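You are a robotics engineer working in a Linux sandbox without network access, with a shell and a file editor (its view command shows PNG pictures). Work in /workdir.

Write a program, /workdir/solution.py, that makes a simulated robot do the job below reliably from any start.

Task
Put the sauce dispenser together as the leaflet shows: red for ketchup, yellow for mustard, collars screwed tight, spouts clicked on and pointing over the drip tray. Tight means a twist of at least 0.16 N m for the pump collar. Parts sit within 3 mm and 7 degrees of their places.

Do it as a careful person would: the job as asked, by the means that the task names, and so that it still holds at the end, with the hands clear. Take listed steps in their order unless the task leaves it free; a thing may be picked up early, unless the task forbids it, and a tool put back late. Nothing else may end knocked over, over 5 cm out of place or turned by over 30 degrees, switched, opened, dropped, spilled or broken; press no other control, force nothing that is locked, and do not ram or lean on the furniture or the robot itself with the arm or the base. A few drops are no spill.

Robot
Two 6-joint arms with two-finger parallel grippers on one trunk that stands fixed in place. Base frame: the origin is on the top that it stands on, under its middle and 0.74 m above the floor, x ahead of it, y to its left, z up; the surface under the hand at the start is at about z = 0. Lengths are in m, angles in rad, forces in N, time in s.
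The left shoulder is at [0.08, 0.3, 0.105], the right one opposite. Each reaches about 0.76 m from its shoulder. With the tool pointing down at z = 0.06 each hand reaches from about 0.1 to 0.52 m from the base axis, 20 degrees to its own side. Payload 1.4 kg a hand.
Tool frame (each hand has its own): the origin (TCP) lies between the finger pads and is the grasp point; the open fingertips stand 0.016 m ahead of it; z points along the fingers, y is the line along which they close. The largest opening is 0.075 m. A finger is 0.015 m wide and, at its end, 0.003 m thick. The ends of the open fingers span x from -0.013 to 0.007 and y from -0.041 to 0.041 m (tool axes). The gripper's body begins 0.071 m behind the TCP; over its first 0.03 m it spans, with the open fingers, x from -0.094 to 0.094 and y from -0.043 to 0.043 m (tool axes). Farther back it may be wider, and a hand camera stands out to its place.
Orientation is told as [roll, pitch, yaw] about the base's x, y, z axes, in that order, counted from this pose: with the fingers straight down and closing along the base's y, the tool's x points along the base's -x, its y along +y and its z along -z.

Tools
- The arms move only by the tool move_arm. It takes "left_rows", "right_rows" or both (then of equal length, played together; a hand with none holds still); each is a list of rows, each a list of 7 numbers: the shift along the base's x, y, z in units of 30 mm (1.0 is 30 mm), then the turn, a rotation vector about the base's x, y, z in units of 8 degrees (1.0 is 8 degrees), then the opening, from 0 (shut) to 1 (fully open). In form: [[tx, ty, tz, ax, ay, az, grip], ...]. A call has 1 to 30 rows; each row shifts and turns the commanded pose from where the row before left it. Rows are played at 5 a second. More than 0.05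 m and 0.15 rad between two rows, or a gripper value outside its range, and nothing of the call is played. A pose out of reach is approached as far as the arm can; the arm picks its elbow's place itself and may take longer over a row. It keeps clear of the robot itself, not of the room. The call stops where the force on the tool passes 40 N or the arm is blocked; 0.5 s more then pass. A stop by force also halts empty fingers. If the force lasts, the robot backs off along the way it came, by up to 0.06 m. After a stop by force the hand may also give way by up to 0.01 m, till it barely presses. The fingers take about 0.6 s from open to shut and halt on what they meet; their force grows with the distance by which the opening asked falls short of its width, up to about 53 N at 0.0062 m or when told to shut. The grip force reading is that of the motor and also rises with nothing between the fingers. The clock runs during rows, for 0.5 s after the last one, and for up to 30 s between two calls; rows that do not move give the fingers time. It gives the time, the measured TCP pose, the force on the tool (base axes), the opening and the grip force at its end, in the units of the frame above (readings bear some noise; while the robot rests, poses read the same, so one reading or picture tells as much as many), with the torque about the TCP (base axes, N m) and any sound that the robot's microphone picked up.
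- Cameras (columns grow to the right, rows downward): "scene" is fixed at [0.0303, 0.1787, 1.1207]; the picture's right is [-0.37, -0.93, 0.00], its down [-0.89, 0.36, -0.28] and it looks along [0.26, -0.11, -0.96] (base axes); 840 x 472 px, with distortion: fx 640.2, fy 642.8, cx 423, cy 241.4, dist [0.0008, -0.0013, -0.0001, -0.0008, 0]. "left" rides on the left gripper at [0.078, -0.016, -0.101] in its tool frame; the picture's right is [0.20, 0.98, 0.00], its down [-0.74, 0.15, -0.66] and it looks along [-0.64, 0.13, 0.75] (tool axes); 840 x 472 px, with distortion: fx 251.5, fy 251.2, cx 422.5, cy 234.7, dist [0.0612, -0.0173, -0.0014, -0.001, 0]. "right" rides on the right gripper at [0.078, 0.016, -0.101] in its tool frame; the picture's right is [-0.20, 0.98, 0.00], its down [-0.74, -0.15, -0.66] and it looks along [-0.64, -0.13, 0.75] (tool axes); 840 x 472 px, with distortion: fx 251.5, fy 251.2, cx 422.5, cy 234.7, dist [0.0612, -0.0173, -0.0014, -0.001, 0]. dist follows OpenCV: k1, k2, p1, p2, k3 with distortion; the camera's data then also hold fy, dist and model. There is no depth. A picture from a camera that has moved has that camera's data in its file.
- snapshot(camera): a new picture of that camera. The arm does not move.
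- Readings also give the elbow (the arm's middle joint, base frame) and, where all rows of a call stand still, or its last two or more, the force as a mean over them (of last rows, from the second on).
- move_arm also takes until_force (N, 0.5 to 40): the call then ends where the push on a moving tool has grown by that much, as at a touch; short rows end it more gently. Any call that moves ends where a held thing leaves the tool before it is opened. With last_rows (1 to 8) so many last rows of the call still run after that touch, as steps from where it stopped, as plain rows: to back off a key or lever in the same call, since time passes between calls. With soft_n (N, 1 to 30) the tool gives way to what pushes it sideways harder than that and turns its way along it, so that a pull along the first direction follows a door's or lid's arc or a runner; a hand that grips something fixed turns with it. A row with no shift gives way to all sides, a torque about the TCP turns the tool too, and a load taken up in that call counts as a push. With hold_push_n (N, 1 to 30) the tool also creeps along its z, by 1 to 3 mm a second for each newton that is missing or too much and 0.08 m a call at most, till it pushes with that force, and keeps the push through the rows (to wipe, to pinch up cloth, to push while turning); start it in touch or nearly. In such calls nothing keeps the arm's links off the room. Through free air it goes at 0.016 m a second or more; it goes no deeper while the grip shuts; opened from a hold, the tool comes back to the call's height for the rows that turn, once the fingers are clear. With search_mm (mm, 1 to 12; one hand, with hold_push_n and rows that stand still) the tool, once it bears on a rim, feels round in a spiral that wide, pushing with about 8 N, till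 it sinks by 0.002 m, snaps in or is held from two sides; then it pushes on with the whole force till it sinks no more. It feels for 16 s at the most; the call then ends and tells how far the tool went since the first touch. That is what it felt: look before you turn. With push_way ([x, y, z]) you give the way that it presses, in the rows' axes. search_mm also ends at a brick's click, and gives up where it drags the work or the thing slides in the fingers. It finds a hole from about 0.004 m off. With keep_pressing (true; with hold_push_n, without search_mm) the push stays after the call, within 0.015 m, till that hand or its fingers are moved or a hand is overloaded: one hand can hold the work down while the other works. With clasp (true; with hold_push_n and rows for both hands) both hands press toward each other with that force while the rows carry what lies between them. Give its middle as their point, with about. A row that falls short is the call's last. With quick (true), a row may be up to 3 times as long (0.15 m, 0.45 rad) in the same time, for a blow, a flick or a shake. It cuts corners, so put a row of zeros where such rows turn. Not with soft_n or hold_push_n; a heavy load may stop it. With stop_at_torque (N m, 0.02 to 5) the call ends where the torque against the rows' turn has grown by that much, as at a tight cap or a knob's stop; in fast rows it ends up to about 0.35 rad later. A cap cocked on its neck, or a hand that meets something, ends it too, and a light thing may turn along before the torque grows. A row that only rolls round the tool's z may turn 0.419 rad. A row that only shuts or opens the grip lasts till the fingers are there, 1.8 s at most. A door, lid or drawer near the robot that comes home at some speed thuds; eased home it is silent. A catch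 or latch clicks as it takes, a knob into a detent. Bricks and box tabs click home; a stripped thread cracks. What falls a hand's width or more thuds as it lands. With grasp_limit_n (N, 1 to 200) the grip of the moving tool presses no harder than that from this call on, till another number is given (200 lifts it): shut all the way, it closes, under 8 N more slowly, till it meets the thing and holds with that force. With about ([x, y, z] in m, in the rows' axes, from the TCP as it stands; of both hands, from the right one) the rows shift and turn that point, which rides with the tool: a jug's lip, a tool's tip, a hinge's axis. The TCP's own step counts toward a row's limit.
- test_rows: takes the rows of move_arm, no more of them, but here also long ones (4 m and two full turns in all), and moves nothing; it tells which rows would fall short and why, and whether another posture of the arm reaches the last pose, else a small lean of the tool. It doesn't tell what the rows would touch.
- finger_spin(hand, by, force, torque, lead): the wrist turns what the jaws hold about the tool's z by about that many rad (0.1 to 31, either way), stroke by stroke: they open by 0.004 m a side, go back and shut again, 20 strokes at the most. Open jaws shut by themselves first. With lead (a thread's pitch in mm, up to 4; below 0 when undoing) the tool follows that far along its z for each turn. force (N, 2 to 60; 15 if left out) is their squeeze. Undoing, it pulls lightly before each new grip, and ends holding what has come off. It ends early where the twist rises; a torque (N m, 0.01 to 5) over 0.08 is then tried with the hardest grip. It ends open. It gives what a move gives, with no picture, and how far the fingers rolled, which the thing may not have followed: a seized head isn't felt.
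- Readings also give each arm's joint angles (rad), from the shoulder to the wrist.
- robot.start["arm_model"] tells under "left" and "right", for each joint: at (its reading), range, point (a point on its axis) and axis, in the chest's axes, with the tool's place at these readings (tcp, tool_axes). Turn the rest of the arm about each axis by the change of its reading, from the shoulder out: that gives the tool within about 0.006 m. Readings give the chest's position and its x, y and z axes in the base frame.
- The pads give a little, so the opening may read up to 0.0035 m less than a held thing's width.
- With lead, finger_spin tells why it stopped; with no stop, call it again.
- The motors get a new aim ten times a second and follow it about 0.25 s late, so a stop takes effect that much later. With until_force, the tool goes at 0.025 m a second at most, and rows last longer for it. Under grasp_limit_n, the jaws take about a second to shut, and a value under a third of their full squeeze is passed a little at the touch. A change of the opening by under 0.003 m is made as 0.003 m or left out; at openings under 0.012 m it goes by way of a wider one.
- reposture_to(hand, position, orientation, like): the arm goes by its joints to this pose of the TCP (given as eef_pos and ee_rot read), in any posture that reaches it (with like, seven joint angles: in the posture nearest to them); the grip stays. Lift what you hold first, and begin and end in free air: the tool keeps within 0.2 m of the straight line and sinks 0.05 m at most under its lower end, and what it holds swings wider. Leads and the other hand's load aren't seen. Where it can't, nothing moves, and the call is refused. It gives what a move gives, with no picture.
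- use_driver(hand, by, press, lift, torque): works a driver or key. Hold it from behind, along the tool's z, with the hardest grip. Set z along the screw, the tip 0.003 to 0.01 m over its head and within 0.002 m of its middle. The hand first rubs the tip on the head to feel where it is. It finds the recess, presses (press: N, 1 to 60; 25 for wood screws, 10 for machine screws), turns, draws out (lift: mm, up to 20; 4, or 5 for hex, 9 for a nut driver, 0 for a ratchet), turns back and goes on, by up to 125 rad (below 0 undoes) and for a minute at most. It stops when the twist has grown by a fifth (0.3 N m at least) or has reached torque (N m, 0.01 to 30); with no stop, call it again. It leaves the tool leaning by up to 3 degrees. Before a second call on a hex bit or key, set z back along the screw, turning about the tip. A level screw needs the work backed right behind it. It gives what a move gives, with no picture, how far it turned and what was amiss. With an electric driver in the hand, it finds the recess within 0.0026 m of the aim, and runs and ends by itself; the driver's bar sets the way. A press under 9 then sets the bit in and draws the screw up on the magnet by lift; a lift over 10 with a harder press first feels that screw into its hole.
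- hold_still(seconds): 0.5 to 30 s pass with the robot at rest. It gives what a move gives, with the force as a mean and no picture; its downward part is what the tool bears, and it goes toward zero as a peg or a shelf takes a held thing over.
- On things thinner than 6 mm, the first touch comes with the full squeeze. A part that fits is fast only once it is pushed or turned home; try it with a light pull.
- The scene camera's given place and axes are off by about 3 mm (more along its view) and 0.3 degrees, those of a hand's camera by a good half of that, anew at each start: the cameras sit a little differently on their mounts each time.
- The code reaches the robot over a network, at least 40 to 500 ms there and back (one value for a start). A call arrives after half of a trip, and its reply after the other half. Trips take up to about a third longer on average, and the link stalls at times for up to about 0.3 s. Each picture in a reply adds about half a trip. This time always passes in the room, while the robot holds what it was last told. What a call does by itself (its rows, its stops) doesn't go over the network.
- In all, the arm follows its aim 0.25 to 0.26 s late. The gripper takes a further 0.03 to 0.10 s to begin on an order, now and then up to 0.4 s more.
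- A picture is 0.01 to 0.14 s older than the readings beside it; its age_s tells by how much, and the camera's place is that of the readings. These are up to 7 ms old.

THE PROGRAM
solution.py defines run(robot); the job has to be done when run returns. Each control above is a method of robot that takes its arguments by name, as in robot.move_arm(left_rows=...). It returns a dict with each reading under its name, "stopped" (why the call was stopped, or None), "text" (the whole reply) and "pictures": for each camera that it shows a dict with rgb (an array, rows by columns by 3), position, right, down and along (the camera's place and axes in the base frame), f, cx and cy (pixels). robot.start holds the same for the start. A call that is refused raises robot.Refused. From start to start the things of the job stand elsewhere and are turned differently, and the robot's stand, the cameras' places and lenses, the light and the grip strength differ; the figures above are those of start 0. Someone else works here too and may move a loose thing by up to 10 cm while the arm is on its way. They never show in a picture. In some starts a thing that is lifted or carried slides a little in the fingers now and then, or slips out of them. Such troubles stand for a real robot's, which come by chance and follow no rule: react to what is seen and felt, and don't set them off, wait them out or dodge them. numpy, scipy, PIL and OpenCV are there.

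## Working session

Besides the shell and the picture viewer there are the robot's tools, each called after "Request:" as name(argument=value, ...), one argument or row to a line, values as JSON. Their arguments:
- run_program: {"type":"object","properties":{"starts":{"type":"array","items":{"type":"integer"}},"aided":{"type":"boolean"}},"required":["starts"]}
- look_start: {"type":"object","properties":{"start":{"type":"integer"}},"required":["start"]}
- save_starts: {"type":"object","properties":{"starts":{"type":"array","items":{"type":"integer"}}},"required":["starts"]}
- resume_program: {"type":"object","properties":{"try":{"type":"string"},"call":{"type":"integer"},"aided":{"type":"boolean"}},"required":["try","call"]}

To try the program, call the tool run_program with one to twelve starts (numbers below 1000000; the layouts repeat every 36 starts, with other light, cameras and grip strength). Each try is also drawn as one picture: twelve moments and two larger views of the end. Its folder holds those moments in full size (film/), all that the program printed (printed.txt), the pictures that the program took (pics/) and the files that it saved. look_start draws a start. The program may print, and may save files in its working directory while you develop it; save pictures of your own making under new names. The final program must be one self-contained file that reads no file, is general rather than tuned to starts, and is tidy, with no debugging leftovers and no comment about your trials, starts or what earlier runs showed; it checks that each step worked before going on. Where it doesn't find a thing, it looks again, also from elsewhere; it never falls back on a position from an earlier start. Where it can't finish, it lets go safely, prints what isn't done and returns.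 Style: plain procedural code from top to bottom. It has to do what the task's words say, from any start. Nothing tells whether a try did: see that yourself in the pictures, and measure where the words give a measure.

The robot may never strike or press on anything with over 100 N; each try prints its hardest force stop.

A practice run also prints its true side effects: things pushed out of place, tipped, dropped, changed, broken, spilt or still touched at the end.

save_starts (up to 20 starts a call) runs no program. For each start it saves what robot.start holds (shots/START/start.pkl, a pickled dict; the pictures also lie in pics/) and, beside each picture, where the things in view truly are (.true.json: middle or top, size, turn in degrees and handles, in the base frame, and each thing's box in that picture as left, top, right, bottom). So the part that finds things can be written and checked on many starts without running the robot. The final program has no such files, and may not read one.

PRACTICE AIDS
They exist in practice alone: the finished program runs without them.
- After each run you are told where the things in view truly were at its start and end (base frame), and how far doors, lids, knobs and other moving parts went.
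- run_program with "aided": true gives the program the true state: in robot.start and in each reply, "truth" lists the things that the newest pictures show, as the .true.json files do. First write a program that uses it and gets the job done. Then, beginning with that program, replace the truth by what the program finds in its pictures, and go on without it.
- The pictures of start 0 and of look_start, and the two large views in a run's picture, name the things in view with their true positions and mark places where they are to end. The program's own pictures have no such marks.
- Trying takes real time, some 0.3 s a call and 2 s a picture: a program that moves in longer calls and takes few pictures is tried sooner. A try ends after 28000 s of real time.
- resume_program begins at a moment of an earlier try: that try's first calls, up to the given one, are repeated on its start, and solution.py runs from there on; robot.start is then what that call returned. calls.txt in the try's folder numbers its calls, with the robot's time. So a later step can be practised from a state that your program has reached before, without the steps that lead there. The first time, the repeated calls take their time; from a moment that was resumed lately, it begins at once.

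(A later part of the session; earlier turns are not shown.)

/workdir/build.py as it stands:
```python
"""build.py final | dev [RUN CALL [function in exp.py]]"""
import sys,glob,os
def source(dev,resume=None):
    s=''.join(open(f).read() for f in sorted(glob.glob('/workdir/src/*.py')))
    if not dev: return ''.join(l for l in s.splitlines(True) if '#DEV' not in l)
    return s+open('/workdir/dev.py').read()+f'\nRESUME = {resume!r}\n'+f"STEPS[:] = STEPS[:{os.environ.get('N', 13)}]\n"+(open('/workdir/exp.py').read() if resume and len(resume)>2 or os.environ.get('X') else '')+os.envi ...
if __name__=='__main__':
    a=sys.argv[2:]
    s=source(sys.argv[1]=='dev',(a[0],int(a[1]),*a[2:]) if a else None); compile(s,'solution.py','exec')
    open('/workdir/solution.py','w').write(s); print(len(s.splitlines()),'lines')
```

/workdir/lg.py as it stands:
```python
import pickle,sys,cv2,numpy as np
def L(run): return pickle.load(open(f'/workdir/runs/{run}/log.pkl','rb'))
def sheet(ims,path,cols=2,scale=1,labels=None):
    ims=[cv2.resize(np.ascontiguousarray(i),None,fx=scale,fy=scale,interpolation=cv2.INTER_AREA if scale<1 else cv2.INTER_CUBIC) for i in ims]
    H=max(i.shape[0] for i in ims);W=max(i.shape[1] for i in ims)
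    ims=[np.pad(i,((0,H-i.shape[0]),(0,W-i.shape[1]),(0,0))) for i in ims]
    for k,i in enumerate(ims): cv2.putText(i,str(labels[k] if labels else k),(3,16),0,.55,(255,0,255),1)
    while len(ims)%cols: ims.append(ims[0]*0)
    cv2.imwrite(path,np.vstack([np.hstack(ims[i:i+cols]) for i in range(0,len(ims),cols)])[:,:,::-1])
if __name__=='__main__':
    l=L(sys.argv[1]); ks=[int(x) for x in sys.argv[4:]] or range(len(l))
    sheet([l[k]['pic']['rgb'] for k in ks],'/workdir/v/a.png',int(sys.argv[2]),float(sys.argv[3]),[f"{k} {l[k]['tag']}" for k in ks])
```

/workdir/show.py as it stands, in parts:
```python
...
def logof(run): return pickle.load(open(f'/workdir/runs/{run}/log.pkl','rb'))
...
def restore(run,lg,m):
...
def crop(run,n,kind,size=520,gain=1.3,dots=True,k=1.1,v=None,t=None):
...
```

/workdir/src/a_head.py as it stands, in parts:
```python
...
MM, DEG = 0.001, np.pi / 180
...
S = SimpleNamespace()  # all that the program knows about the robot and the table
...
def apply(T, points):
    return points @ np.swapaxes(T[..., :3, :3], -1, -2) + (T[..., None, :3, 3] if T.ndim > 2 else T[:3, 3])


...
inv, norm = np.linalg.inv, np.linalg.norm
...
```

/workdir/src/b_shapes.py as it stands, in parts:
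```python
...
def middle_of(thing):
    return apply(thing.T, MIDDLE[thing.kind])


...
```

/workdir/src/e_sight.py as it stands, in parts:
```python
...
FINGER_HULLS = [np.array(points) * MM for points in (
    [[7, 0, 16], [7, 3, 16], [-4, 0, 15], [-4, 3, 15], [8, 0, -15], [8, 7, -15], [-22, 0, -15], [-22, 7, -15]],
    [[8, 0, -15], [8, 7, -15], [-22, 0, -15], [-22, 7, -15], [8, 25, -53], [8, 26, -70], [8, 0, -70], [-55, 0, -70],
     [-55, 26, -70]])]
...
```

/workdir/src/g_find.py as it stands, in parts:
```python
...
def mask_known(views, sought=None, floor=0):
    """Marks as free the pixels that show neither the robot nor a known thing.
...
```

Request:
run_program(
  starts=[164,20,56,92,35,107,129,151,149],
  aided=true,
)

```text
start 164: the program ran to its end; ended at 517 s after 310 calls; force stops 0; side effects: none; picture: runs/056_start164/film.png
truly, at the start (base frame, m): sauce dispenser middle [0.375, 0.164, 0.052], turned -89.0 degrees; drip tray middle [0.206, 0.326, 0.011], turned -63.0 degrees; pump barrel middle [0.277, 0.545, 0.049], turned -167.0 degrees; valve ball middle [0.486, -0.112, 0.024], turned 86.0 degrees; pump spring middle [0.303, 0.349, 0.02], turned -92.0 degrees; pump plunger middle [0.552, -0.067, 0.04], turned 111.0 degrees; pump barrel middle [0.47, -0.244, 0.049], turned -100.0 degrees; valve ball middle [0.543, -0.257, 0.01], turned 0.0 degrees; pump spring middle [0.577, 0.104, 0.02], turned 88.0 degrees; pump plunger middle [0.506, 0.255, 0.04], turned 19.0 degrees; pump collar middle [0.53, 0.176, 0.02], turned -54.0 degrees; pump spout middle [0.206, 0.136, 0.015], turned -63.0 degrees; pump collar middle [0.284, -0.176, 0.02], turned 177.0 degrees; pump spout middle [0.217, -0.032, 0.015],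 turned -4.0 degrees; ball rest middle [0.453, -0.081, 0.007], turned -69.0 degrees; leaflet middle [0.721, 0.143, 0.133], turned -89.0 degrees
truly, at the end (base frame, m): sauce dispenser middle [0.375, 0.164, 0.052], turned -89.0 degrees; drip tray middle [0.324, 0.163, 0.015], turned 91.0 degrees; pump barrel middle [0.407, 0.224, 0.078], turned 135.0 degrees; valve ball middle [0.407, 0.105, 0.043], turned 96.0 degrees; pump spring middle [0.303, 0.349, 0.02], turned -92.0 degrees; pump plunger middle [0.552, -0.067, 0.04], turned 111.0 degrees; pump barrel middle [0.407, 0.104, 0.078], turned -61.0 degrees; pump spring middle [0.577, 0.104, 0.02], turned 88.0 degrees; pump plunger middle [0.506, 0.255, 0.04], turned 19.0 degrees; pump collar middle [0.53, 0.176, 0.02], turned -54.0 degrees; pump spout middle [0.206, 0.136, 0.015], turned -63.0 degrees; pump collar middle [0.284, -0.176, 0.02], turned 177.0 degrees; pump spout middle [0.217, -0.032, 0.015], turned -4.0 degrees
Setback: the fingers don't have the ball by its middle
Setback: the ball is no longer where it was
The dispenser is put together.

start 20: the program ran to its end; ended at 1237 s after 677 calls; force stops 0; side effects: none; picture: runs/056_start20/film.png
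truly, at the start (base frame, m): sauce dispenser middle [0.375, 0.164, 0.052], turned -89.0 degrees; drip tray middle [0.206, 0.326, 0.011], turned -63.0 degrees; pump barrel middle [0.277, 0.545, 0.049], turned -167.0 degrees; valve ball middle [0.486, -0.112, 0.024], turned 86.0 degrees; pump spring middle [0.303, 0.349, 0.02], turned -92.0 degrees; pump plunger middle [0.552, -0.067, 0.04], turned 111.0 degrees; pump barrel middle [0.47, -0.244, 0.049], turned -100.0 degrees; valve ball middle [0.543, -0.257, 0.01], turned 0.0 degrees; pump spring middle [0.577, 0.104, 0.02], turned 88.0 degrees; pump plunger middle [0.506, 0.255, 0.04], turned 19.0 degrees; pump collar middle [0.53, 0.176, 0.02], turned -54.0 degrees; pump spout middle [0.206, 0.136, 0.015], turned -63.0 degrees; pump collar middle [0.284, -0.176, 0.02], turned 177.0 degrees; pump spout middle [0.217, -0.032, 0.015], turned -4.0 degrees; ball rest middle [0.453, -0.081, 0.007], turned -69.0 degrees; leaflet middle [0.721, 0.143, 0.133], turned -89.0 degrees
truly, at the end (base frame, m): sauce dispenser middle [0.375, 0.164, 0.052], turned -89.0 degrees; drip tray middle [0.323, 0.163, 0.015], turned 91.0 degrees; pump barrel middle [0.406, 0.225, 0.078], turned 133.0 degrees; valve ball middle [0.405, 0.225, 0.043], turned 51.0 degrees; pump spring middle [0.303, 0.349, 0.02], turned -92.0 degrees; pump plunger middle [0.552, -0.066, 0.04], turned 112.0 degrees; pump barrel middle [0.407, 0.105, 0.078], turned -59.0 degrees; valve ball middle [0.407, 0.104, 0.043], turned 88.0 degrees; pump spring middle [0.577, 0.104, 0.02], turned 88.0 degrees; pump plunger middle [0.506, 0.255, 0.04], turned 19.0 degrees; pump collar middle [0.53, 0.176, 0.02], turned -54.0 degrees; pump spout middle [0.206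, 0.136, 0.015], turned -63.0 degrees; pump collar middle [0.284, -0.176, 0.02], turned 177.0 degrees; pump spout middle [0.217, -0.032, 0.015], turned -4.0 degrees
Setback: the hand can't get to the ball
Setback: the ball is no longer where it was
Setback: the ball is no longer where it was
Setback: the ball is no longer where it was
Setback: the ball is no longer where it was
The dispenser is put together.

start 56: the program ran to its end; ended at 469 s after 255 calls; force stops 0; side effects: none; picture: runs/056_start56/film.png
truly, at the start (base frame, m): sauce dispenser middle [0.375, 0.164, 0.052], turned -89.0 degrees; drip tray middle [0.206, 0.326, 0.011], turned -63.0 degrees; pump barrel middle [0.277, 0.545, 0.049], turned -167.0 degrees; valve ball middle [0.486, -0.112, 0.024], turned 86.0 degrees; pump spring middle [0.303, 0.349, 0.02], turned -92.0 degrees; pump plunger middle [0.552, -0.067, 0.04], turned 111.0 degrees; pump barrel middle [0.47, -0.244, 0.049], turned -100.0 degrees; valve ball middle [0.543, -0.257, 0.01], turned 0.0 degrees; pump spring middle [0.577, 0.104, 0.02], turned 88.0 degrees; pump plunger middle [0.506, 0.255, 0.04], turned 19.0 degrees; pump collar middle [0.53, 0.176, 0.02], turned -54.0 degrees; pump spout middle [0.206, 0.136, 0.015], turned -63.0 degrees; pump collar middle [0.284, -0.176, 0.02], turned 177.0 degrees; pump spout middle [0.217, -0.032, 0.015], turned -4.0 degrees; ball rest middle [0.453, -0.081, 0.007], turned -69.0 degrees; leaflet middle [0.721, 0.143, 0.133], turned -89.0 degrees
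truly, at the end (base frame, m): sauce dispenser middle [0.375, 0.164, 0.052], turned -89.0 degrees; drip tray middle [0.323, 0.163, 0.015], turned 91.0 degrees; pump barrel middle [0.407, 0.224, 0.078], turned 133.0 degrees; pump spring middle [0.303, 0.349, 0.02], turned -92.0 degrees; pump plunger middle [0.552, -0.067, 0.04], turned 111.0 degrees; pump barrel middle [0.407, 0.104, 0.078], turned -58.0 degrees; valve ball middle [0.408, 0.104, 0.043], turned 59.0 degrees; pump spring middle [0.577, 0.104, 0.02], turned 88.0 degrees; pump plunger middle [0.506, 0.255, 0.04], turned 19.0 degrees; pump collar middle [0.53, 0.176, 0.02], turned -54.0 degrees; pump spout middle [0.206, 0.136, 0.015], turned -63.0 degrees; pump collar middle [0.284, -0.176, 0.02], turned 177.0 degrees; pump spout middle [0.217, -0.032, 0.015], turned -4.0 degrees
The dispenser is put together.

start 92: the program ran to its end; ended at 490 s after 316 calls; force stops 0; side effects: none; picture: runs/056_start92/film.png
truly, at the start (base frame, m): sauce dispenser middle [0.375, 0.164, 0.052], turned -89.0 degrees; drip tray middle [0.206, 0.326, 0.011], turned -63.0 degrees; pump barrel middle [0.277, 0.545, 0.049], turned -167.0 degrees; valve ball middle [0.486, -0.112, 0.024], turned 86.0 degrees; pump spring middle [0.303, 0.349, 0.02], turned -92.0 degrees; pump plunger middle [0.552, -0.067, 0.04], turned 111.0 degrees; pump barrel middle [0.47, -0.244, 0.049], turned -100.0 degrees; valve ball middle [0.543, -0.257, 0.01], turned 0.0 degrees; pump spring middle [0.577, 0.104, 0.02], turned 88.0 degrees; pump plunger middle [0.506, 0.255, 0.04], turned 19.0 degrees; pump collar middle [0.53, 0.176, 0.02], turned -54.0 degrees; pump spout middle [0.206, 0.136, 0.015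], turned -63.0 degrees; pump collar middle [0.284, -0.176, 0.02], turned 177.0 degrees; pump spout middle [0.217, -0.032, 0.015], turned -4.0 degrees; ball rest middle [0.453, -0.081, 0.007], turned -69.0 degrees; leaflet middle [0.721, 0.143, 0.133], turned -89.0 degrees
truly, at the end (base frame, m): sauce dispenser middle [0.375, 0.164, 0.052], turned -89.0 degrees; drip tray middle [0.323, 0.163, 0.015], turned 91.0 degrees; pump barrel middle [0.406, 0.224, 0.078], turned 132.0 degrees; valve ball middle [0.408, 0.104, 0.043], turned 69.0 degrees; pump spring middle [0.303, 0.349, 0.02], turned -92.0 degrees; pump plunger middle [0.552, -0.067, 0.04], turned 111.0 degrees; pump barrel middle [0.408, 0.105, 0.078], turned -52.0 degrees; valve ball middle [0.407, 0.224, 0.043], turned 70.0 degrees; pump spring middle [0.577, 0.104, 0.02], turned 88.0 degrees; pump plunger middle [0.506, 0.255, 0.04], turned 19.0 degrees; pump collar middle [0.53, 0.176, 0.02], turned -54.0 degrees; pump spout middle [0.206, 0.136, 0.015], turned -63.0 degrees; pump collar middle [0.284, -0.176, 0.02], turned 177.0 degrees; pump spout middle [0.217, -0.032, 0.015], turned -4.0 degrees
Setback: the fingers don't have the ball by its middle
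Setback: the ball is no longer where it was
The dispenser is put together.

start 35: the program ran to its end; ended at 434 s after 293 calls; force stops 0; side effects: none; picture: runs/056_start35/film.png
truly, at the start (base frame, m): sauce dispenser middle [0.374, 0.132, 0.052], turned -50.0 degrees; drip tray middle [0.553, 0.165, 0.011], turned -91.0 degrees; pump barrel middle [0.292, 0.515, 0.049], turned -45.0 degrees; valve ball middle [0.479, -0.2, 0.024], turned -3.0 degrees; pump spring middle [0.196, 0.205, 0.02], turned -134.0 degrees; pump plunger middle [0.206, -0.103, 0.04], turned -172.0 degrees; pump barrel middle [0.402, -0.089, 0.049], turned -76.0 degrees; valve ball middle [0.531, -0.137, 0.01], turned -78.0 degrees; pump spring middle [0.545, -0.032, 0.02], turned 166.0 degrees; pump plunger middle [0.612, 0.44, 0.04], turned 168.0 degrees; pump collar middle [0.414, 0.477, 0.02], turned -91.0 degrees; pump spout middle [0.385, 0.354, 0.015], turned -18.0 degrees; pump collar middle [0.443, -0.283, 0.02], turned -60.0 degrees; pump spout middle [0.304, -0.183, 0.015], turned -105.0 degrees; ball rest middle [0.471, -0.157, 0.007], turned -89.0 degrees; leaflet middle [0.71, 0.104, 0.133], turned -94.0 degrees
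truly, at the end (base frame, m): sauce dispenser middle [0.374, 0.132, 0.052], turned -50.0 degrees; drip tray middle [0.334, 0.097, 0.015], turned -50.0 degrees; pump barrel middle [0.36, 0.198, 0.078], turned -100.0 degrees; valve ball middle [0.436, 0.107, 0.043], turned 56.0 degrees; pump spring middle [0.196, 0.205, 0.02], turned -134.0 degrees; pump plunger middle [0.206, -0.103, 0.04], turned -172.0 degrees; pump barrel middle [0.437, 0.107, 0.078], turned -52.0 degrees; valve ball middle [0.36, 0.199, 0.043], turned -43.0 degrees; pump spring middle [0.545, -0.032, 0.02], turned 166.0 degrees; pump plunger middle [0.612, 0.44, 0.04], turned 168.0 degrees; pump collar middle [0.414, 0.477, 0.02], turned -91.0 degrees; pump spout middle [0.385, 0.354, 0.015], turned -18.0 degrees; pump collar middle [0.443, -0.283, 0.02], turned -60.0 degrees; pump spout middle [0.304, -0.183, 0.015], turned -105.0 degrees
The dispenser is put together.

start 107: the program ran to its end; ended at 452 s after 287 calls; force stops 0; side effects: none; picture: runs/056_start107/film.png
truly, at the start (base frame, m): sauce dispenser middle [0.374, 0.132, 0.052], turned -50.0 degrees; drip tray middle [0.553, 0.165, 0.011], turned -91.0 degrees; pump barrel middle [0.292, 0.515, 0.049], turned -45.0 degrees; valve ball middle [0.479, -0.2, 0.024], turned -3.0 degrees; pump spring middle [0.196, 0.205, 0.02], turned -134.0 degrees; pump plunger middle [0.206, -0.103, 0.04], turned -172.0 degrees; pump barrel middle [0.402, -0.089, 0.049], turned -76.0 degrees; valve ball middle [0.531, -0.137, 0.01], turned -78.0 degrees; pump spring middle [0.545, -0.032, 0.02], turned 166.0 degrees; pump plunger middle [0.612, 0.44, 0.04], turned 168.0 degrees; pump collar middle [0.414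, 0.477, 0.02], turned -91.0 degrees; pump spout middle [0.385, 0.354, 0.015], turned -18.0 degrees; pump collar middle [0.443, -0.283, 0.02], turned -60.0 degrees; pump spout middle [0.304, -0.183, 0.015], turned -105.0 degrees; ball rest middle [0.471, -0.157, 0.007], turned -89.0 degrees; leaflet middle [0.71, 0.104, 0.133], turned -94.0 degrees
truly, at the end (base frame, m): sauce dispenser middle [0.374, 0.132, 0.052], turned -50.0 degrees; drip tray middle [0.334, 0.098, 0.015], turned -50.0 degrees; pump barrel middle [0.36, 0.197, 0.078], turned -101.0 degrees; valve ball middle [0.436, 0.105, 0.043], turned -40.0 degrees; pump spring middle [0.196, 0.205, 0.02], turned -134.0 degrees; pump plunger middle [0.206, -0.103, 0.04], turned -172.0 degrees; pump barrel middle [0.436, 0.105, 0.078], turned -55.0 degrees; valve ball middle [0.361, 0.197, 0.043], turned -20.0 degrees; pump spring middle [0.545, -0.032, 0.02], turned 166.0 degrees; pump plunger middle [0.612, 0.44, 0.04], turned 168.0 degrees; pump collar middle [0.414, 0.477, 0.02], turned -91.0 degrees; pump spout middle [0.385, 0.354, 0.015], turned -18.0 degrees; pump collar middle [0.443, -0.283, 0.02], turned -60.0 degrees; pump spout middle [0.304, -0.183, 0.015], turned -105.0 degrees
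The dispenser is put together.

start 129: the program ran to its end; ended at 438 s after 271 calls; force stops 0; side effects: none; picture: runs/056_start129/film.png
truly, at the start (base frame, m): sauce dispenser middle [0.317, 0.068, 0.052], turned -91.0 degrees; drip tray middle [0.469, 0.403, 0.011], turned 102.0 degrees; pump barrel middle [0.15, 0.023, 0.049], turned -12.0 degrees; valve ball middle [0.448, -0.044, 0.01], turned 118.0 degrees; pump spring middle [0.192, 0.181, 0.02], turned 172.0 degrees; pump plunger middle [0.323, -0.182, 0.04], turned -66.0 degrees; pump barrel middle [0.408, -0.111, 0.049], turned -60.0 degrees; valve ball middle [0.515, -0.234, 0.01], turned -29.0 degrees; pump spring middle [0.439, 0.239, 0.02], turned 16.0 degrees; pump plunger middle [0.444, 0.13, 0.04], turned -131.0 degrees; pump collar middle [0.138, 0.42, 0.02], turned -161.0 degrees; pump spout middle [0.25, 0.293, 0.015], turned 177.0 degrees; pump collar middle [0.217, -0.119, 0.02], turned 94.0 degrees; pump spout middle [0.462, -0.323, 0.015], turned 95.0 degrees; ball rest middle [0.43, -0.21, 0.007], turned -90.0 degrees; leaflet middle [0.658, 0.093, 0.133], turned -92.0 degrees
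truly, at the end (base frame, m): sauce dispenser middle [0.317, 0.068, 0.052], turned -91.0 degrees; drip tray middle [0.265, 0.068, 0.015], turned 90.0 degrees; pump barrel middle [0.349, 0.128, 0.078], turned 29.0 degrees; pump spring middle [0.192, 0.181, 0.02], turned 172.0 degrees; pump plunger middle [0.323, -0.182, 0.04], turned -66.0 degrees; pump barrel middle [0.349, 0.008, 0.078], turned -55.0 degrees; pump spring middle [0.439, 0.239, 0.02], turned 16.0 degrees; pump plunger middle [0.444, 0.13, 0.04], turned -131.0 degrees; pump collar middle [0.138, 0.42, 0.02], turned -161.0 degrees; pump spout middle [0.25, 0.293, 0.015], turned 177.0 degrees; pump collar middle [0.217, -0.119, 0.02], turned 94.0 degrees; pump spout middle [0.462, -0.323, 0.015], turned 95.0 degrees; ball rest middle [0.43, -0.21, 0.007], turned -90.0 degrees
The dispenser is put together.

start 151: the program ran to its end; ended at 868 s after 504 calls; force stops 0; side effects: none; picture: runs/056_start151/film.png
truly, at the start (base frame, m): sauce dispenser middle [0.333, 0.298, 0.052], turned 9.0 degrees; drip tray middle [0.779, 0.31, 0.011], turned -37.0 degrees; pump barrel middle [0.614, 0.352, 0.049], turned -150.0 degrees; valve ball middle [0.272, -0.183, 0.01], turned -46.0 degrees; pump spring middle [0.46, 0.172, 0.02], turned -87.0 degrees; pump plunger middle [0.554, 0.076, 0.04], turned -136.0 degrees; pump barrel middle [0.232, -0.246, 0.049], turned -28.0 degrees; valve ball middle [0.438, -0.054, 0.01], turned -57.0 degrees; pump spring middle [0.267, 0.066, 0.02], turned -13.0 degrees; pump plunger middle [0.559, 0.191, 0.04], turned 92.0 degrees; pump collar middle [0.631, 0.502, 0.02], turned 103.0 degrees; pump spout middle [0.437, 0.512, 0.015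], turned -148.0 degrees; pump collar middle [0.469, 0.017, 0.02], turned 129.0 degrees; pump spout middle [0.149, -0.038, 0.015], turned -39.0 degrees; ball rest middle [0.297, -0.099, 0.007], turned -135.0 degrees; yellow mustard refill middle [0.233, -0.516, 0.13], turned -130.0 degrees
truly, at the end (base frame, m): sauce dispenser middle [0.333, 0.298, 0.052], turned 9.0 degrees; drip tray middle [0.341, 0.246, 0.015], turned -171.0 degrees; pump barrel middle [0.269, 0.32, 0.078], turned -138.0 degrees; valve ball middle [0.269, 0.319, 0.043], turned 18.0 degrees; pump spring middle [0.46, 0.172, 0.02], turned -87.0 degrees; pump plunger middle [0.554, 0.076, 0.04], turned -136.0 degrees; pump barrel middle [0.386, 0.339, 0.078], turned 68.0 degrees; valve ball middle [0.387, 0.339, 0.043], turned 41.0 degrees; pump spring middle [0.267, 0.066, 0.02], turned -13.0 degrees; pump plunger middle [0.559, 0.191, 0.04], turned 92.0 degrees; pump collar middle [0.631, 0.502, 0.02], turned 103.0 degrees; pump spout middle [0.437, 0.512, 0.015], turned -148.0 degrees; pump collar middle [0.469, 0.017, 0.02], turned 129.0 degrees; pump spout middle [0.149, -0.038, 0.015], turned -39.0 degrees; yellow mustard refill middle [0.233, -0.516, 0.13], turned -130.0 degrees
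Setback: the ball is no longer where it was
Setback: the ball is no longer where it was
The dispenser is put together.

start 149: the program ran to its end; ended at 532 s after 293 calls; force stops 0; side effects: none; picture: runs/056_start149/film.png
truly, at the start (base frame, m): sauce dispenser middle [0.375, 0.015, 0.052], turned -89.0 degrees; drip tray middle [0.485, 0.363, 0.011], turned -168.0 degrees; pump barrel middle [0.249, 0.229, 0.049], turned -66.0 degrees; valve ball middle [0.475, -0.147, 0.01], turned -148.0 degrees; pump spring middle [0.481, 0.272, 0.02], turned -44.0 degrees; pump plunger middle [0.267, -0.263, 0.04], turned 170.0 degrees; pump barrel middle [0.38, -0.176, 0.049], turned 31.0 degrees; valve ball middle [0.527, 0.049, 0.01], turned -119.0 degrees; pump spring middle [0.252, -0.039, 0.02], turned -98.0 degrees; pump plunger middle [0.172, 0.153, 0.04], turned -47.0 degrees; pump collar middle [0.424, 0.198, 0.02], turned -176.0 degrees; pump spout middle [0.519, 0.131, 0.015], turned 2.0 degrees; pump collar middle [0.277, -0.397, 0.02], turned -173.0 degrees; pump spout middle [0.523, -0.033, 0.015], turned 0.0 degrees; ball rest middle [0.48, -0.26, 0.007], turned -90.0 degrees; leaflet middle [0.686, 0.05, 0.133], turned -86.0 degrees
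truly, at the end (base frame, m): sauce dispenser middle [0.375, 0.015, 0.052], turned -89.0 degrees; drip tray middle [0.322, 0.013, 0.015], turned 92.0 degrees; pump barrel middle [0.404, 0.076, 0.078], turned -108.0 degrees; pump spring middle [0.481, 0.272, 0.02], turned -44.0 degrees; pump plunger middle [0.267, -0.263, 0.04], turned 170.0 degrees; pump barrel middle [0.408, -0.044, 0.078], turned 46.0 degrees; pump spring middle [0.252, -0.039, 0.02], turned -98.0 degrees; pump plunger middle [0.172, 0.153, 0.04], turned -47.0 degrees; pump collar middle [0.424, 0.198, 0.02], turned -176.0 degrees; pump spout middle [0.519, 0.131, 0.015], turned 2.0 degrees; pump collar middle [0.277, -0.397, 0.02], turned -173.0 degrees; pump spout middle [0.523, -0.033, 0.015], turned 0.0 degrees
The dispenser is put together.
```

```bash
cd /workdir; for s in 164 92 20 151; do echo == $s; awk '/DONE barrel yellow/{f=1} f' runs/056_start$s/dbg.txt | grep -v "refit\|lined\|mouth" | cut -c1-130 | head -44; done
```

```text
== 164
[195 341s] DONE barrel yellow
[196 341s] PICK ball left 2.07 tilt 36 21 at [ 0.484 -0.112] to [0.404 0.224 0.133] 
[201 356s]   rest 0.7 [ 0.872 -0.344  1.692]
[201 356s]   loose ball 0.58 0.6 [-0.195 -0.109  0.   ] err [-2.6  0.4 -0.5]
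[205 361s]   rest 0.79 [-0.264 -0.482 -0.601]
[205 361s]   loose ball 0.54 0.67 [-0.903 -0.416  0.   ] err [-3.5 -0.  -0.5]
[212 369s]   miss [ 0.585 -2.297 -0.195]
[214 373s] SETBACK the fingers don't have the ball by its middle
[217 376s] PICK ball left 2.21 tilt 36 21 at [ 0.482 -0.112] to [0.404 0.224 0.133] 
[220 381s]   rest 0.91 [ 0.546 -0.891  0.67 ]
[220 381s]   loose ball 0.01 0.1 [-22.977   1.999   0.   ] err [-63.5  11.   13.5]
[220 381s] SETBACK the ball is no longer where it was
[244 422s]   found ball None [1.25] [ 0.52  -0.121] err [-3.   0.  -0.5]
[244 422s] PICK ball right 2.21 tilt 21 54 at [ 0.541 -0.256] to [0.404 0.224 0.133] 
[250 436s]   loose ball 0.31 0.34 [-3.46  -0.602  0.   ] err [-5.5  0.4 -0.5]
[259 447s]   touched [24.3, 18.6, 18.4, 13.8, 13.8, 13.7] -3.3 slack 0.6
[260 447s]   loose ball 0.55 0.36 [-4.703  0.218  0.   ] err [-6.6  0.6 -0.5]
[261 448s]   miss [0.058 1.052 0.718]
[264 453s]   lifted 17.3 held 0.85 0.87 [ 0.35   0.356  0.13  -0.204  0.253 -0.006] err [-7.4 -0.6 24.8]
[277 472s] DONE ball red
[278 472s] PICK ball right 1.94 tilt 27 36 at [ 0.52  -0.121] to [0.405 0.104 0.132] 
[281 478s]   loose ball 0.67 0.7 [-5.839  0.937  0.   ] err [-8.8  0.9 -0.5]
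[291 490s]   touched [24.4, 20.8, 20.7, 17.1, 16.9, 15.3] -1.7 slack 1.3
[292 490s]   loose ball 0.68 0.58 [-1.9   -0.497  0.   ] err [-8.5  1.2 -0.5]
[293 491s]   miss [ 0.477  0.504 -0.567]
[296 496s]   lifted 17.3 held 0.85 0.87 [ 0.35   0.356  0.13  -0.204  0.253 -0.006] err [-9.1  0.6 27.2]
[309 512s] DONE ball yellow
[310 517s] cpu 77 rss 445
== 92
[195 322s] DONE barrel yellow
[196 322s] PICK ball left 2.07 tilt 36 21 at [ 0.487 -0.11 ] to [0.408 0.226 0.133] 
[201 336s]   rest 0.73 [-0.81  -0.907  1.424]
[201 336s]   loose ball 0.6 0.56 [-0.179 -0.074  0.   ] err [ 0.6  1.7 -0.5]
[204 339s]   rest 0.83 [-0.721 -0.656 -0.113]
[204 339s]   loose ball 0.59 0.61 [-0.437 -0.116  0.   ] err [ 0.2  1.6 -0.5]
[209 344s]   miss [ 0.816 -0.691 -0.402]
[211 348s] SETBACK the fingers don't have the ball by its middle
[214 351s] PICK ball left 2.22 tilt 36 21 at [ 0.486 -0.11 ] to [0.408 0.226 0.133] 
[217 355s]   rest 0.96 [-2.903 -1.012  0.864]
[217 355s]   loose ball 0.0 0.04 [-29.673   1.695  -0.   ] err [-68.5  15.3  13.5]
[217 355s] SETBACK the ball is no longer where it was
[243 396s]   found ball None [1.14] [ 0.526 -0.122] err [ 1.   2.  -0.5]
[243 396s] PICK ball right 2.22 tilt 21 54 at [ 0.543 -0.255] to [0.408 0.226 0.133] 
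[249 408s]   loose ball 0.59 0.57 [-6.055 -1.397  0.   ] err [-6.1  0.6 -0.5]
[261 421s]   touched [24.9, 20.9, 20.6, 17.1, 17.0, 13.4, 13.4, 13.3] -3.8 slack 1.3
[262 421s]   loose ball 0.6 0.44 [-2.67   0.645  0.   ] err [-4.7  1.1 -0.5]
[263 422s]   miss [0.33  0.028 0.093]
[266 427s]   lifted 17.5 held 0.90 0.89 [ 0.387  0.17  -0.158 -0.067  0.202 -0.006] err [-5.8  0.7 26.1]
[285 447s] DONE ball red
[286 447s] PICK ball right 1.96 tilt 27 36 at [ 0.526 -0.122] to [0.409 0.106 0.132] 
[289 453s]   loose ball 0.28 0.3 [-2.985 -0.283  0.   ] err [-2.   1.7 -0.5]
[298 463s]   touched [22.7, 18.6, 18.4, 14.6, 14.5, 13.5] -3.5 slack 0.7
[299 463s]   loose ball 0.32 0.26 [-1.109  0.296  0.   ] err [ 1.3  3.4 -0.5]
[301 466s]   miss [0.488 0.488 1.183]
[304 470s]   lifted 17.5 held 0.90 0.89 [ 0.387  0.17  -0.158 -0.067  0.202 -0.006] err [ 0.8  2.2 26.3]
[315 484s] DONE ball yellow
[316 490s] cpu 76 rss 438
== 20
[201 348s] DONE barrel yellow
[202 348s] PICK ball left 2.07 tilt 36 21 at [ 0.485 -0.112] to [0.405 0.225 0.133] 
[207 362s]   rest 0.73 [-0.254 -0.046  1.108]
[207 362s]   loose ball 0.58 0.67 [-0.555  0.085  0.   ] err [-2.   0.2 -0.5]
[211 367s]   rest 0.79 [-0.733 -0.655 -0.288]
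[211 367s]   loose ball 0.57 0.48 [-0.357  0.074  0.   ] err [-2.4  0.2 -0.5]
[217 373s]   miss [-0.35  -0.097 -2.047]
[217 373s] SETBACK the hand can't get to the ball
[220 376s] PICK ball right 2.22 tilt 21 54 at [ 0.542 -0.257] to [0.405 0.225 0.133] 
[225 390s]   loose ball 0.05 0.31 [-0.364 -0.299  0.   ] err [-1.4 -0.3 -0.5]
[225 390s] SETBACK the ball is no longer where it was
[300 532s] PICK ball left 2.22 tilt 36 21 at [ 0.484 -0.112] to [0.405 0.225 0.133] 
[303 538s]   NOTE move_arm None the right forearm leant on something, up to 6 N
[304 545s]   rest 0.99 [-2.405 -2.534  0.279]
[304 545s]   loose ball 0.0 0.04 [ 0.096  0.106 -0.   ] err [-109.3  -15.7   13.5]
[304 545s] SETBACK the ball is no longer where it was
[378 683s]   found ball None [1.33] [ 0.592 -0.096] err [-1.   0.  -0.5]
[378 683s] PICK ball right 3.02 tilt 45 60 at [ 0.592 -0.096] to [0.405 0.225 0.133] 
[385 706s]   loose ball 0.47 0.43 [-13.888 -10.922   0.   ] err [-14.9 -10.9  -0.5]
[396 720s]   touched [23.0, 17.6, 17.4, 12.4, 12.2, 10.5] -5.6 slack 0.5
[397 720s]   loose ball 0.2 0.57 [-1.109 -0.047  0.   ] err [-8.1  0.6 -0.5]
[399 722s]   miss [ 1.125  0.784 -0.141]
[402 728s]   lifted 17.4 held 0.84 0.85 [ 0.511  0.002 -0.11  -0.037  0.339 -0.012] err [-9.5  0.7 23.9]
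[417 747s] DONE ball red
[488 879s]   found ball None [1.35] [ 0.542 -0.257] err [-1.   0.  -0.5]
[488 879s] PICK ball right 1.83 tilt 21 36 at [ 0.542 -0.257] to [0.406 0.105 0.132] 
[492 890s]   loose ball 0.08 0.31 [-0.932 -0.36   0.   ] err [-1.9 -0.4 -0.5]
[492 890s] SETBACK the ball is no longer where it was
[570 1041s]   found ball None [1.19] [ 0.549 -0.272] err [  6.  -15.   -0.5]
[570 1041s] PICK ball right 1.95 tilt 21 42 at [ 0.549 -0.272] to [0.406 0.105 0.132] 
[574 1051s]   loose ball 0.0 0.01 [-0.001 -0.022  0.   ] err [  6.  -15.   -0.5]
[574 1051s] SETBACK the ball is no longer where it was
[647 1187s]   found ball None [1.34] [ 0.542 -0.257] err [-1.   0.  -0.5]
[647 1187s] PICK ball right 1.94 tilt 21 42 at [ 0.542 -0.257] to [0.406 0.105 0.132] 
[651 1200s]   loose ball 0.3 0.38 [-4.237  0.392  0.   ] err [-5.2  0.4 -0.5]
[660 1210s]   touched [26.6, 20.2, 20.0, 14.9, 14.8, 12.4] -4.9 slack 0.7
[661 1210s]   loose ball 0.68 0.59 [-6.245 -0.714  0.   ] err [-6.6  1.7 -0.5]
[663 1213s]   miss [0.42  0.383 0.331]
[666 1218s]   lifted 17.4 held 0.84 0.85 [ 0.511  0.002 -0.11  -0.037  0.339 -0.012] err [-8.4  2.2 26.8]
[676 1232s] DONE ball yellow
[677 1237s] cpu 137 rss 442
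== 151
[264 426s] DONE barrel yellow
[265 426s] PICK ball left 1.56 tilt 21 21 at [ 0.27  -0.183] to [0.267 0.321 0.132] 
[268 434s]   loose ball 0.57 0.54 [-0.694 -5.013  0.   ] err [-2.7 -5.  -0.5]
[278 446s]   touched [26.6, 23.6, 17.5, 17.6, 17.4] 0.8 slack -0.9
[279 446s]   loose ball 0.62 0.54 [-1.55  -2.546  0.   ] err [-4.6 -6.7 -0.5]
[280 447s]   miss [-0.233 -0.92   0.716]
[283 452s]   lifted 17.5 held 0.81 0.82 [-0.474 -0.092  0.268 -0.12  -0.143  0.002] err [-2.7 -8.  42.2]
[300 474s] DONE ball red
[301 474s] PICK ball left 1.9 tilt 48 21 at [ 0.437 -0.054] to [0.386 0.339 0.132] 
[304 480s]   loose ball 0.3 0.69 [-1.402 -1.578  0.   ] err [-2.4 -1.6 -0.5]
[311 488s]   touched [19.2, 13.6, 13.5, 13.2] -1.5 slack 0.5
[312 488s]   loose ball 0.24 0.18 [7.834 9.701 0.   ] err [10.6  6.2 -0.5]
[312 488s] SETBACK the ball is no longer where it was
[393 650s]   found ball None [1.13] [ 0.56  -0.224] err [ 122.  -170.    -0.5]
[393 650s] PICK ball right 3.16 tilt 42 72 at [ 0.56  -0.224] to [0.386 0.339 0.132] 
[397 664s]   loose ball 0.16 0.13 [-0.103  0.369  0.   ] err [ 121.9 -169.6   -0.5]
[397 664s] SETBACK the ball is no longer where it was
[471 809s]   found ball None [1.11] [ 0.436 -0.056] err [-2.  -2.  -0.5]
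[471 809s] PICK ball left 2.1 tilt 45 21 at [ 0.436 -0.056] to [0.386 0.339 0.132] 
[476 830s]   loose ball 0.35 0.56 [-0.853 -0.548  0.   ] err [-2.9 -2.5 -0.5]
[484 839s]   touched [19.7, 18.5, 13.1, 13.1, 12.8] -2.5 slack -0.0
[485 839s]   loose ball 0.21 0.35 [ 2.067  2.257 -0.   ] err [ 4.6 -5.1 -0.5]
[488 843s]   miss [ 0.415  0.134 -1.496]
[491 848s]   lifted 17.5 held 0.81 0.82 [-0.474 -0.092  0.268 -0.12  -0.143  0.002] err [ 3.1 -4.7 28.1]
[503 864s] DONE ball yellow
[504 868s] cpu 105 rss 432
```

```bash
cd /workdir && cat > t21.py <<'EOF'
from show import *
ims=[];labs=[]
for a in sys.argv[1:]:
    run,n=a.split(':'); n=int(n); lg=logof(run); m=[m for m in lg['views'] if m['n']==n][-1]; v=restore(run,lg,m)
    t=min((t for t in S.things if t.kind=='ball'),key=lambda t:norm(middle_of(t)-apply(v.T,np.array([0,0,.13]))))
    ims.append(crop(run,n,'ball',310,1.2,True,4,v,t)); labs.append(a[9:])
    mask_known([v],t); rgb=v.rgb; v.rgb=np.dstack([np.float32(v.tone)*200,np.float32(v.other)*200,(~v.free)*200]); ims.append(crop(run,n,'ball',310,1,False,4,v,t)); labs.append('')
sheet(ims,'/workdir/v/a.png',4,1,labs)
EOF
python3 t21.py 056_start20:225 056_start20:492 056_start20:397 056_start151:312 056_start92:299 056_start164:250
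```

```text
(no output)
```

View /workdir/v/a.png

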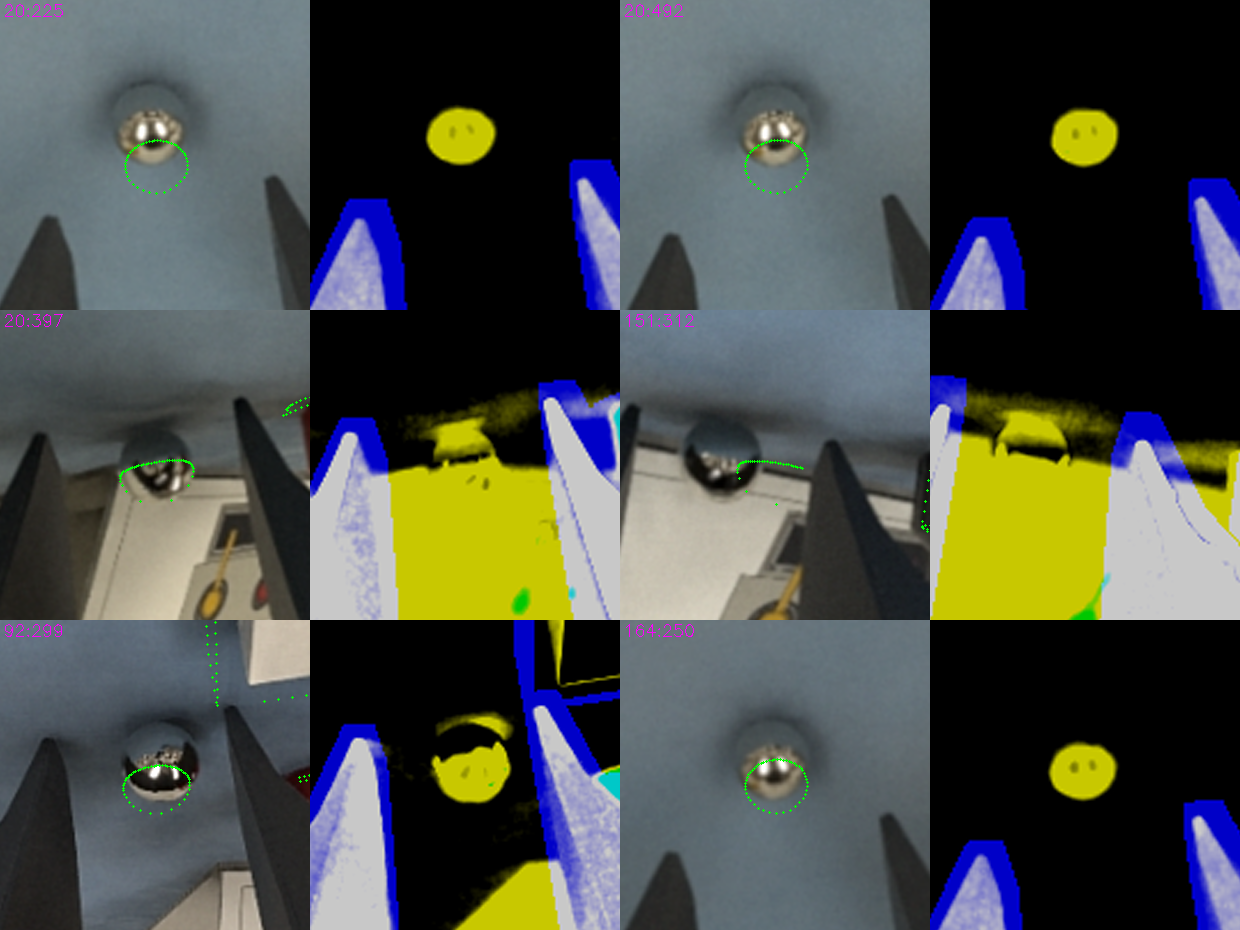

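```bash
cd /workdir && python3 - <<'EOF'
from show import *
import re
for run in ('056_start92','056_start164','056_start56','056_start20','056_start35','056_start107','050_start128'):
    lg=logof(run); ok=[c for c in lg['calls'] if isinstance(c[2],dict)]
    lines=open(f'runs/{run}/dbg.txt').read().split('\n')
    for i,l in enumerate(lines):
        if 'PICK ball' in l and (' rest ' in ''.join(lines[i+1:i+3]) or run[:3]=='050'):
            ms=[x for x in lines[i:i+9] if ' miss ' in x]
            if not ms: continue
            n=int(re.match(r'\[(\d+)',ms[0]).group(1)); h=l.split()[4]
            print(run,l[:60],ms[0])
            for c in ok[n-1:n+3]:
                if h+'_eef_pos' in c[2]: print('   ',c[2][h+'_eef_pos'],c[2][h+'_ee_rot'],c[2][h+'_force'],c[2][h+'_opening'],c[2][h+'_grasp_force'])
            break
print(FINGER_HULLS[0]/MM)
EOF
```

```text
056_start92 [196 322s] PICK ball left 2.07 tilt 36 21 at [ 0.487 -0.11 ] [209 344s]   miss [ 0.816 -0.691 -0.402]
    [0.479, -0.1199, 0.0475] [-0.017, -0.698, -0.335] [0.3, 0.3, 0.8] 0.0408 0.1
    [0.4794, -0.1194, 0.0454] [-0.012, -0.694, -0.337] [1.4, -1.1, 0.1] 0.0408 0.1
    [0.479, -0.1197, 0.0455] [-0.012, -0.694, -0.339] [2.8, -3.3, 1.5] 0.0 34.5
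    [0.4789, -0.1196, 0.0454] [-0.012, -0.694, -0.339] [3.5, -4.1, 1.2] 0.0 34.5
056_start164 [196 341s] PICK ball left 2.07 tilt 36 21 at [ 0.484 -0.112] [212 369s]   miss [ 0.585 -2.297 -0.195]
    [0.4796, -0.1199, 0.0496] [-0.012, -0.71, -0.351] [0.9, -1.7, 1.1] 0.0408 0.1
    [0.4784, -0.1175, 0.0446] [-0.009, -0.698, -0.346] [0.6, -0.6, -0.1] 0.0408 0.2
    [0.4786, -0.1174, 0.0448] [-0.009, -0.698, -0.346] [0.1, 0.3, -0.2] 0.0 38.6
    [0.4786, -0.1174, 0.0449] [-0.009, -0.698, -0.346] [-0.1, 0.5, -0.9] 0.0 38.5
056_start56 [193 365s] PICK ball left 2.08 tilt 36 21 at [ 0.485 -0.113] [208 394s]   miss [ 0.555 -0.001 -0.75 ]
    [0.4821, -0.1205, 0.0462] [-0.016, -0.714, -0.342] [-0.5, 0.4, 0.1] 0.0406 0.0
    [0.4816, -0.1204, 0.0443] [-0.017, -0.711, -0.339] [-3.1, 4.3, -0.9] 0.0406 0.1
    [0.4815, -0.1207, 0.0447] [-0.017, -0.712, -0.339] [-2.2, 3.2, -0.2] 0.0178 10.1
    [0.482, -0.1204, 0.0448] [-0.017, -0.712, -0.339] [-1.2, 1.8, -0.7] 0.0175 23.5
056_start20 [202 348s] PICK ball left 2.07 tilt 36 21 at [ 0.485 -0.112] [217 373s]   miss [-0.35  -0.097 -2.047]
    [0.4786, -0.1187, 0.0508] [-0.023, -0.709, -0.339] [-3.1, 3.4, -0.5] 0.0406 0.0
    [0.4786, -0.1186, 0.0485] [-0.026, -0.705, -0.33] [2.1, -2.1, 0.7] 0.0406 0.0
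    [0.4786, -0.1186, 0.0485] [-0.026, -0.705, -0.332] [1.3, -1.4, 0.5] 0.0406 0.1
    [0.453, -0.1102, 0.0775] [-0.029, -0.694, -0.339] [-1.0, 0.2, -1.5] 0.0406 0.1
056_start35 [268 397s] PICK ball right 2.18 tilt 12 36 at [ 0.48 -0.2 ]  [278 410s]   miss [-0.929 -0.335 -1.079]
    [0.4808, -0.1969, 0.0365] [0.016, -0.262, 0.235] [2.4, 1.6, -0.2] 0.0405 0.0
    [0.4804, -0.1971, 0.036] [0.016, -0.26, 0.24] [1.4, 1.0, 0.3] 0.0405 0.0
    [0.4803, -0.1972, 0.036] [0.016, -0.26, 0.24] [2.2, 0.6, 0.6] 0.0178 10.6
    [0.4803, -0.1973, 0.036] [0.016, -0.26, 0.24] [2.4, 1.0, 0.6] 0.0176 23.2
056_start107 [260 411s] PICK ball right 2.17 tilt 12 36 at [ 0.476 -0.2   [268 423s]   miss [-0.252  0.2    0.293]
    [0.4805, -0.198, 0.0337] [0.016, -0.256, 0.236] [2.3, 0.5, 0.6] 0.0405 0.1
    [0.4804, -0.1983, 0.0337] [0.016, -0.256, 0.236] [-0.8, -0.2, 0.0] 0.0177 10.5
    [0.4805, -0.1984, 0.0338] [0.016, -0.256, 0.236] [2.6, 0.6, 1.0] 0.0173 23.3
050_start128 [198 330s] PICK ball left 2.08 tilt 36 21 at [ 0.485 -0.113] [210 352s]   miss [ 0.917 -0.239 -0.933]
    [0.4802, -0.1198, 0.046] [-0.014, -0.696, -0.346] [1.0, -1.2, -0.3] 0.0407 0.1
    [0.4804, -0.12, 0.0445] [-0.007, -0.696, -0.356] [1.2, -2.1, 1.3] 0.0407 0.0
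    [0.4804, -0.12, 0.0446] [-0.008, -0.696, -0.356] [3.5, -2.8, 1.0] 0.0175 23.1
    [0.4801, -0.1198, 0.0854] [-0.014, -0.705, -0.352] [-1.6, 2.3, -1.0] 0.0175 23.5
[[  7.   0.  16.]
 [  7.   3.  16.]
 [ -4.   0.  15.]
 [ -4.   3.  15.]
 [  8.   0. -15.]
 [  8.   7. -15.]
 [-22.   0. -15.]
 [-22.   7. -15.]]
```

Request:
resume_program(
  try="none",
  call=0,
)

```text
refused: try: one of 055_start171, 055_start169, 055_start170, 056_start129, 056_start56, 056_start35, 056_start107, 056_start149, 056_start164, 056_start92, 056_start151, 056_start20
```

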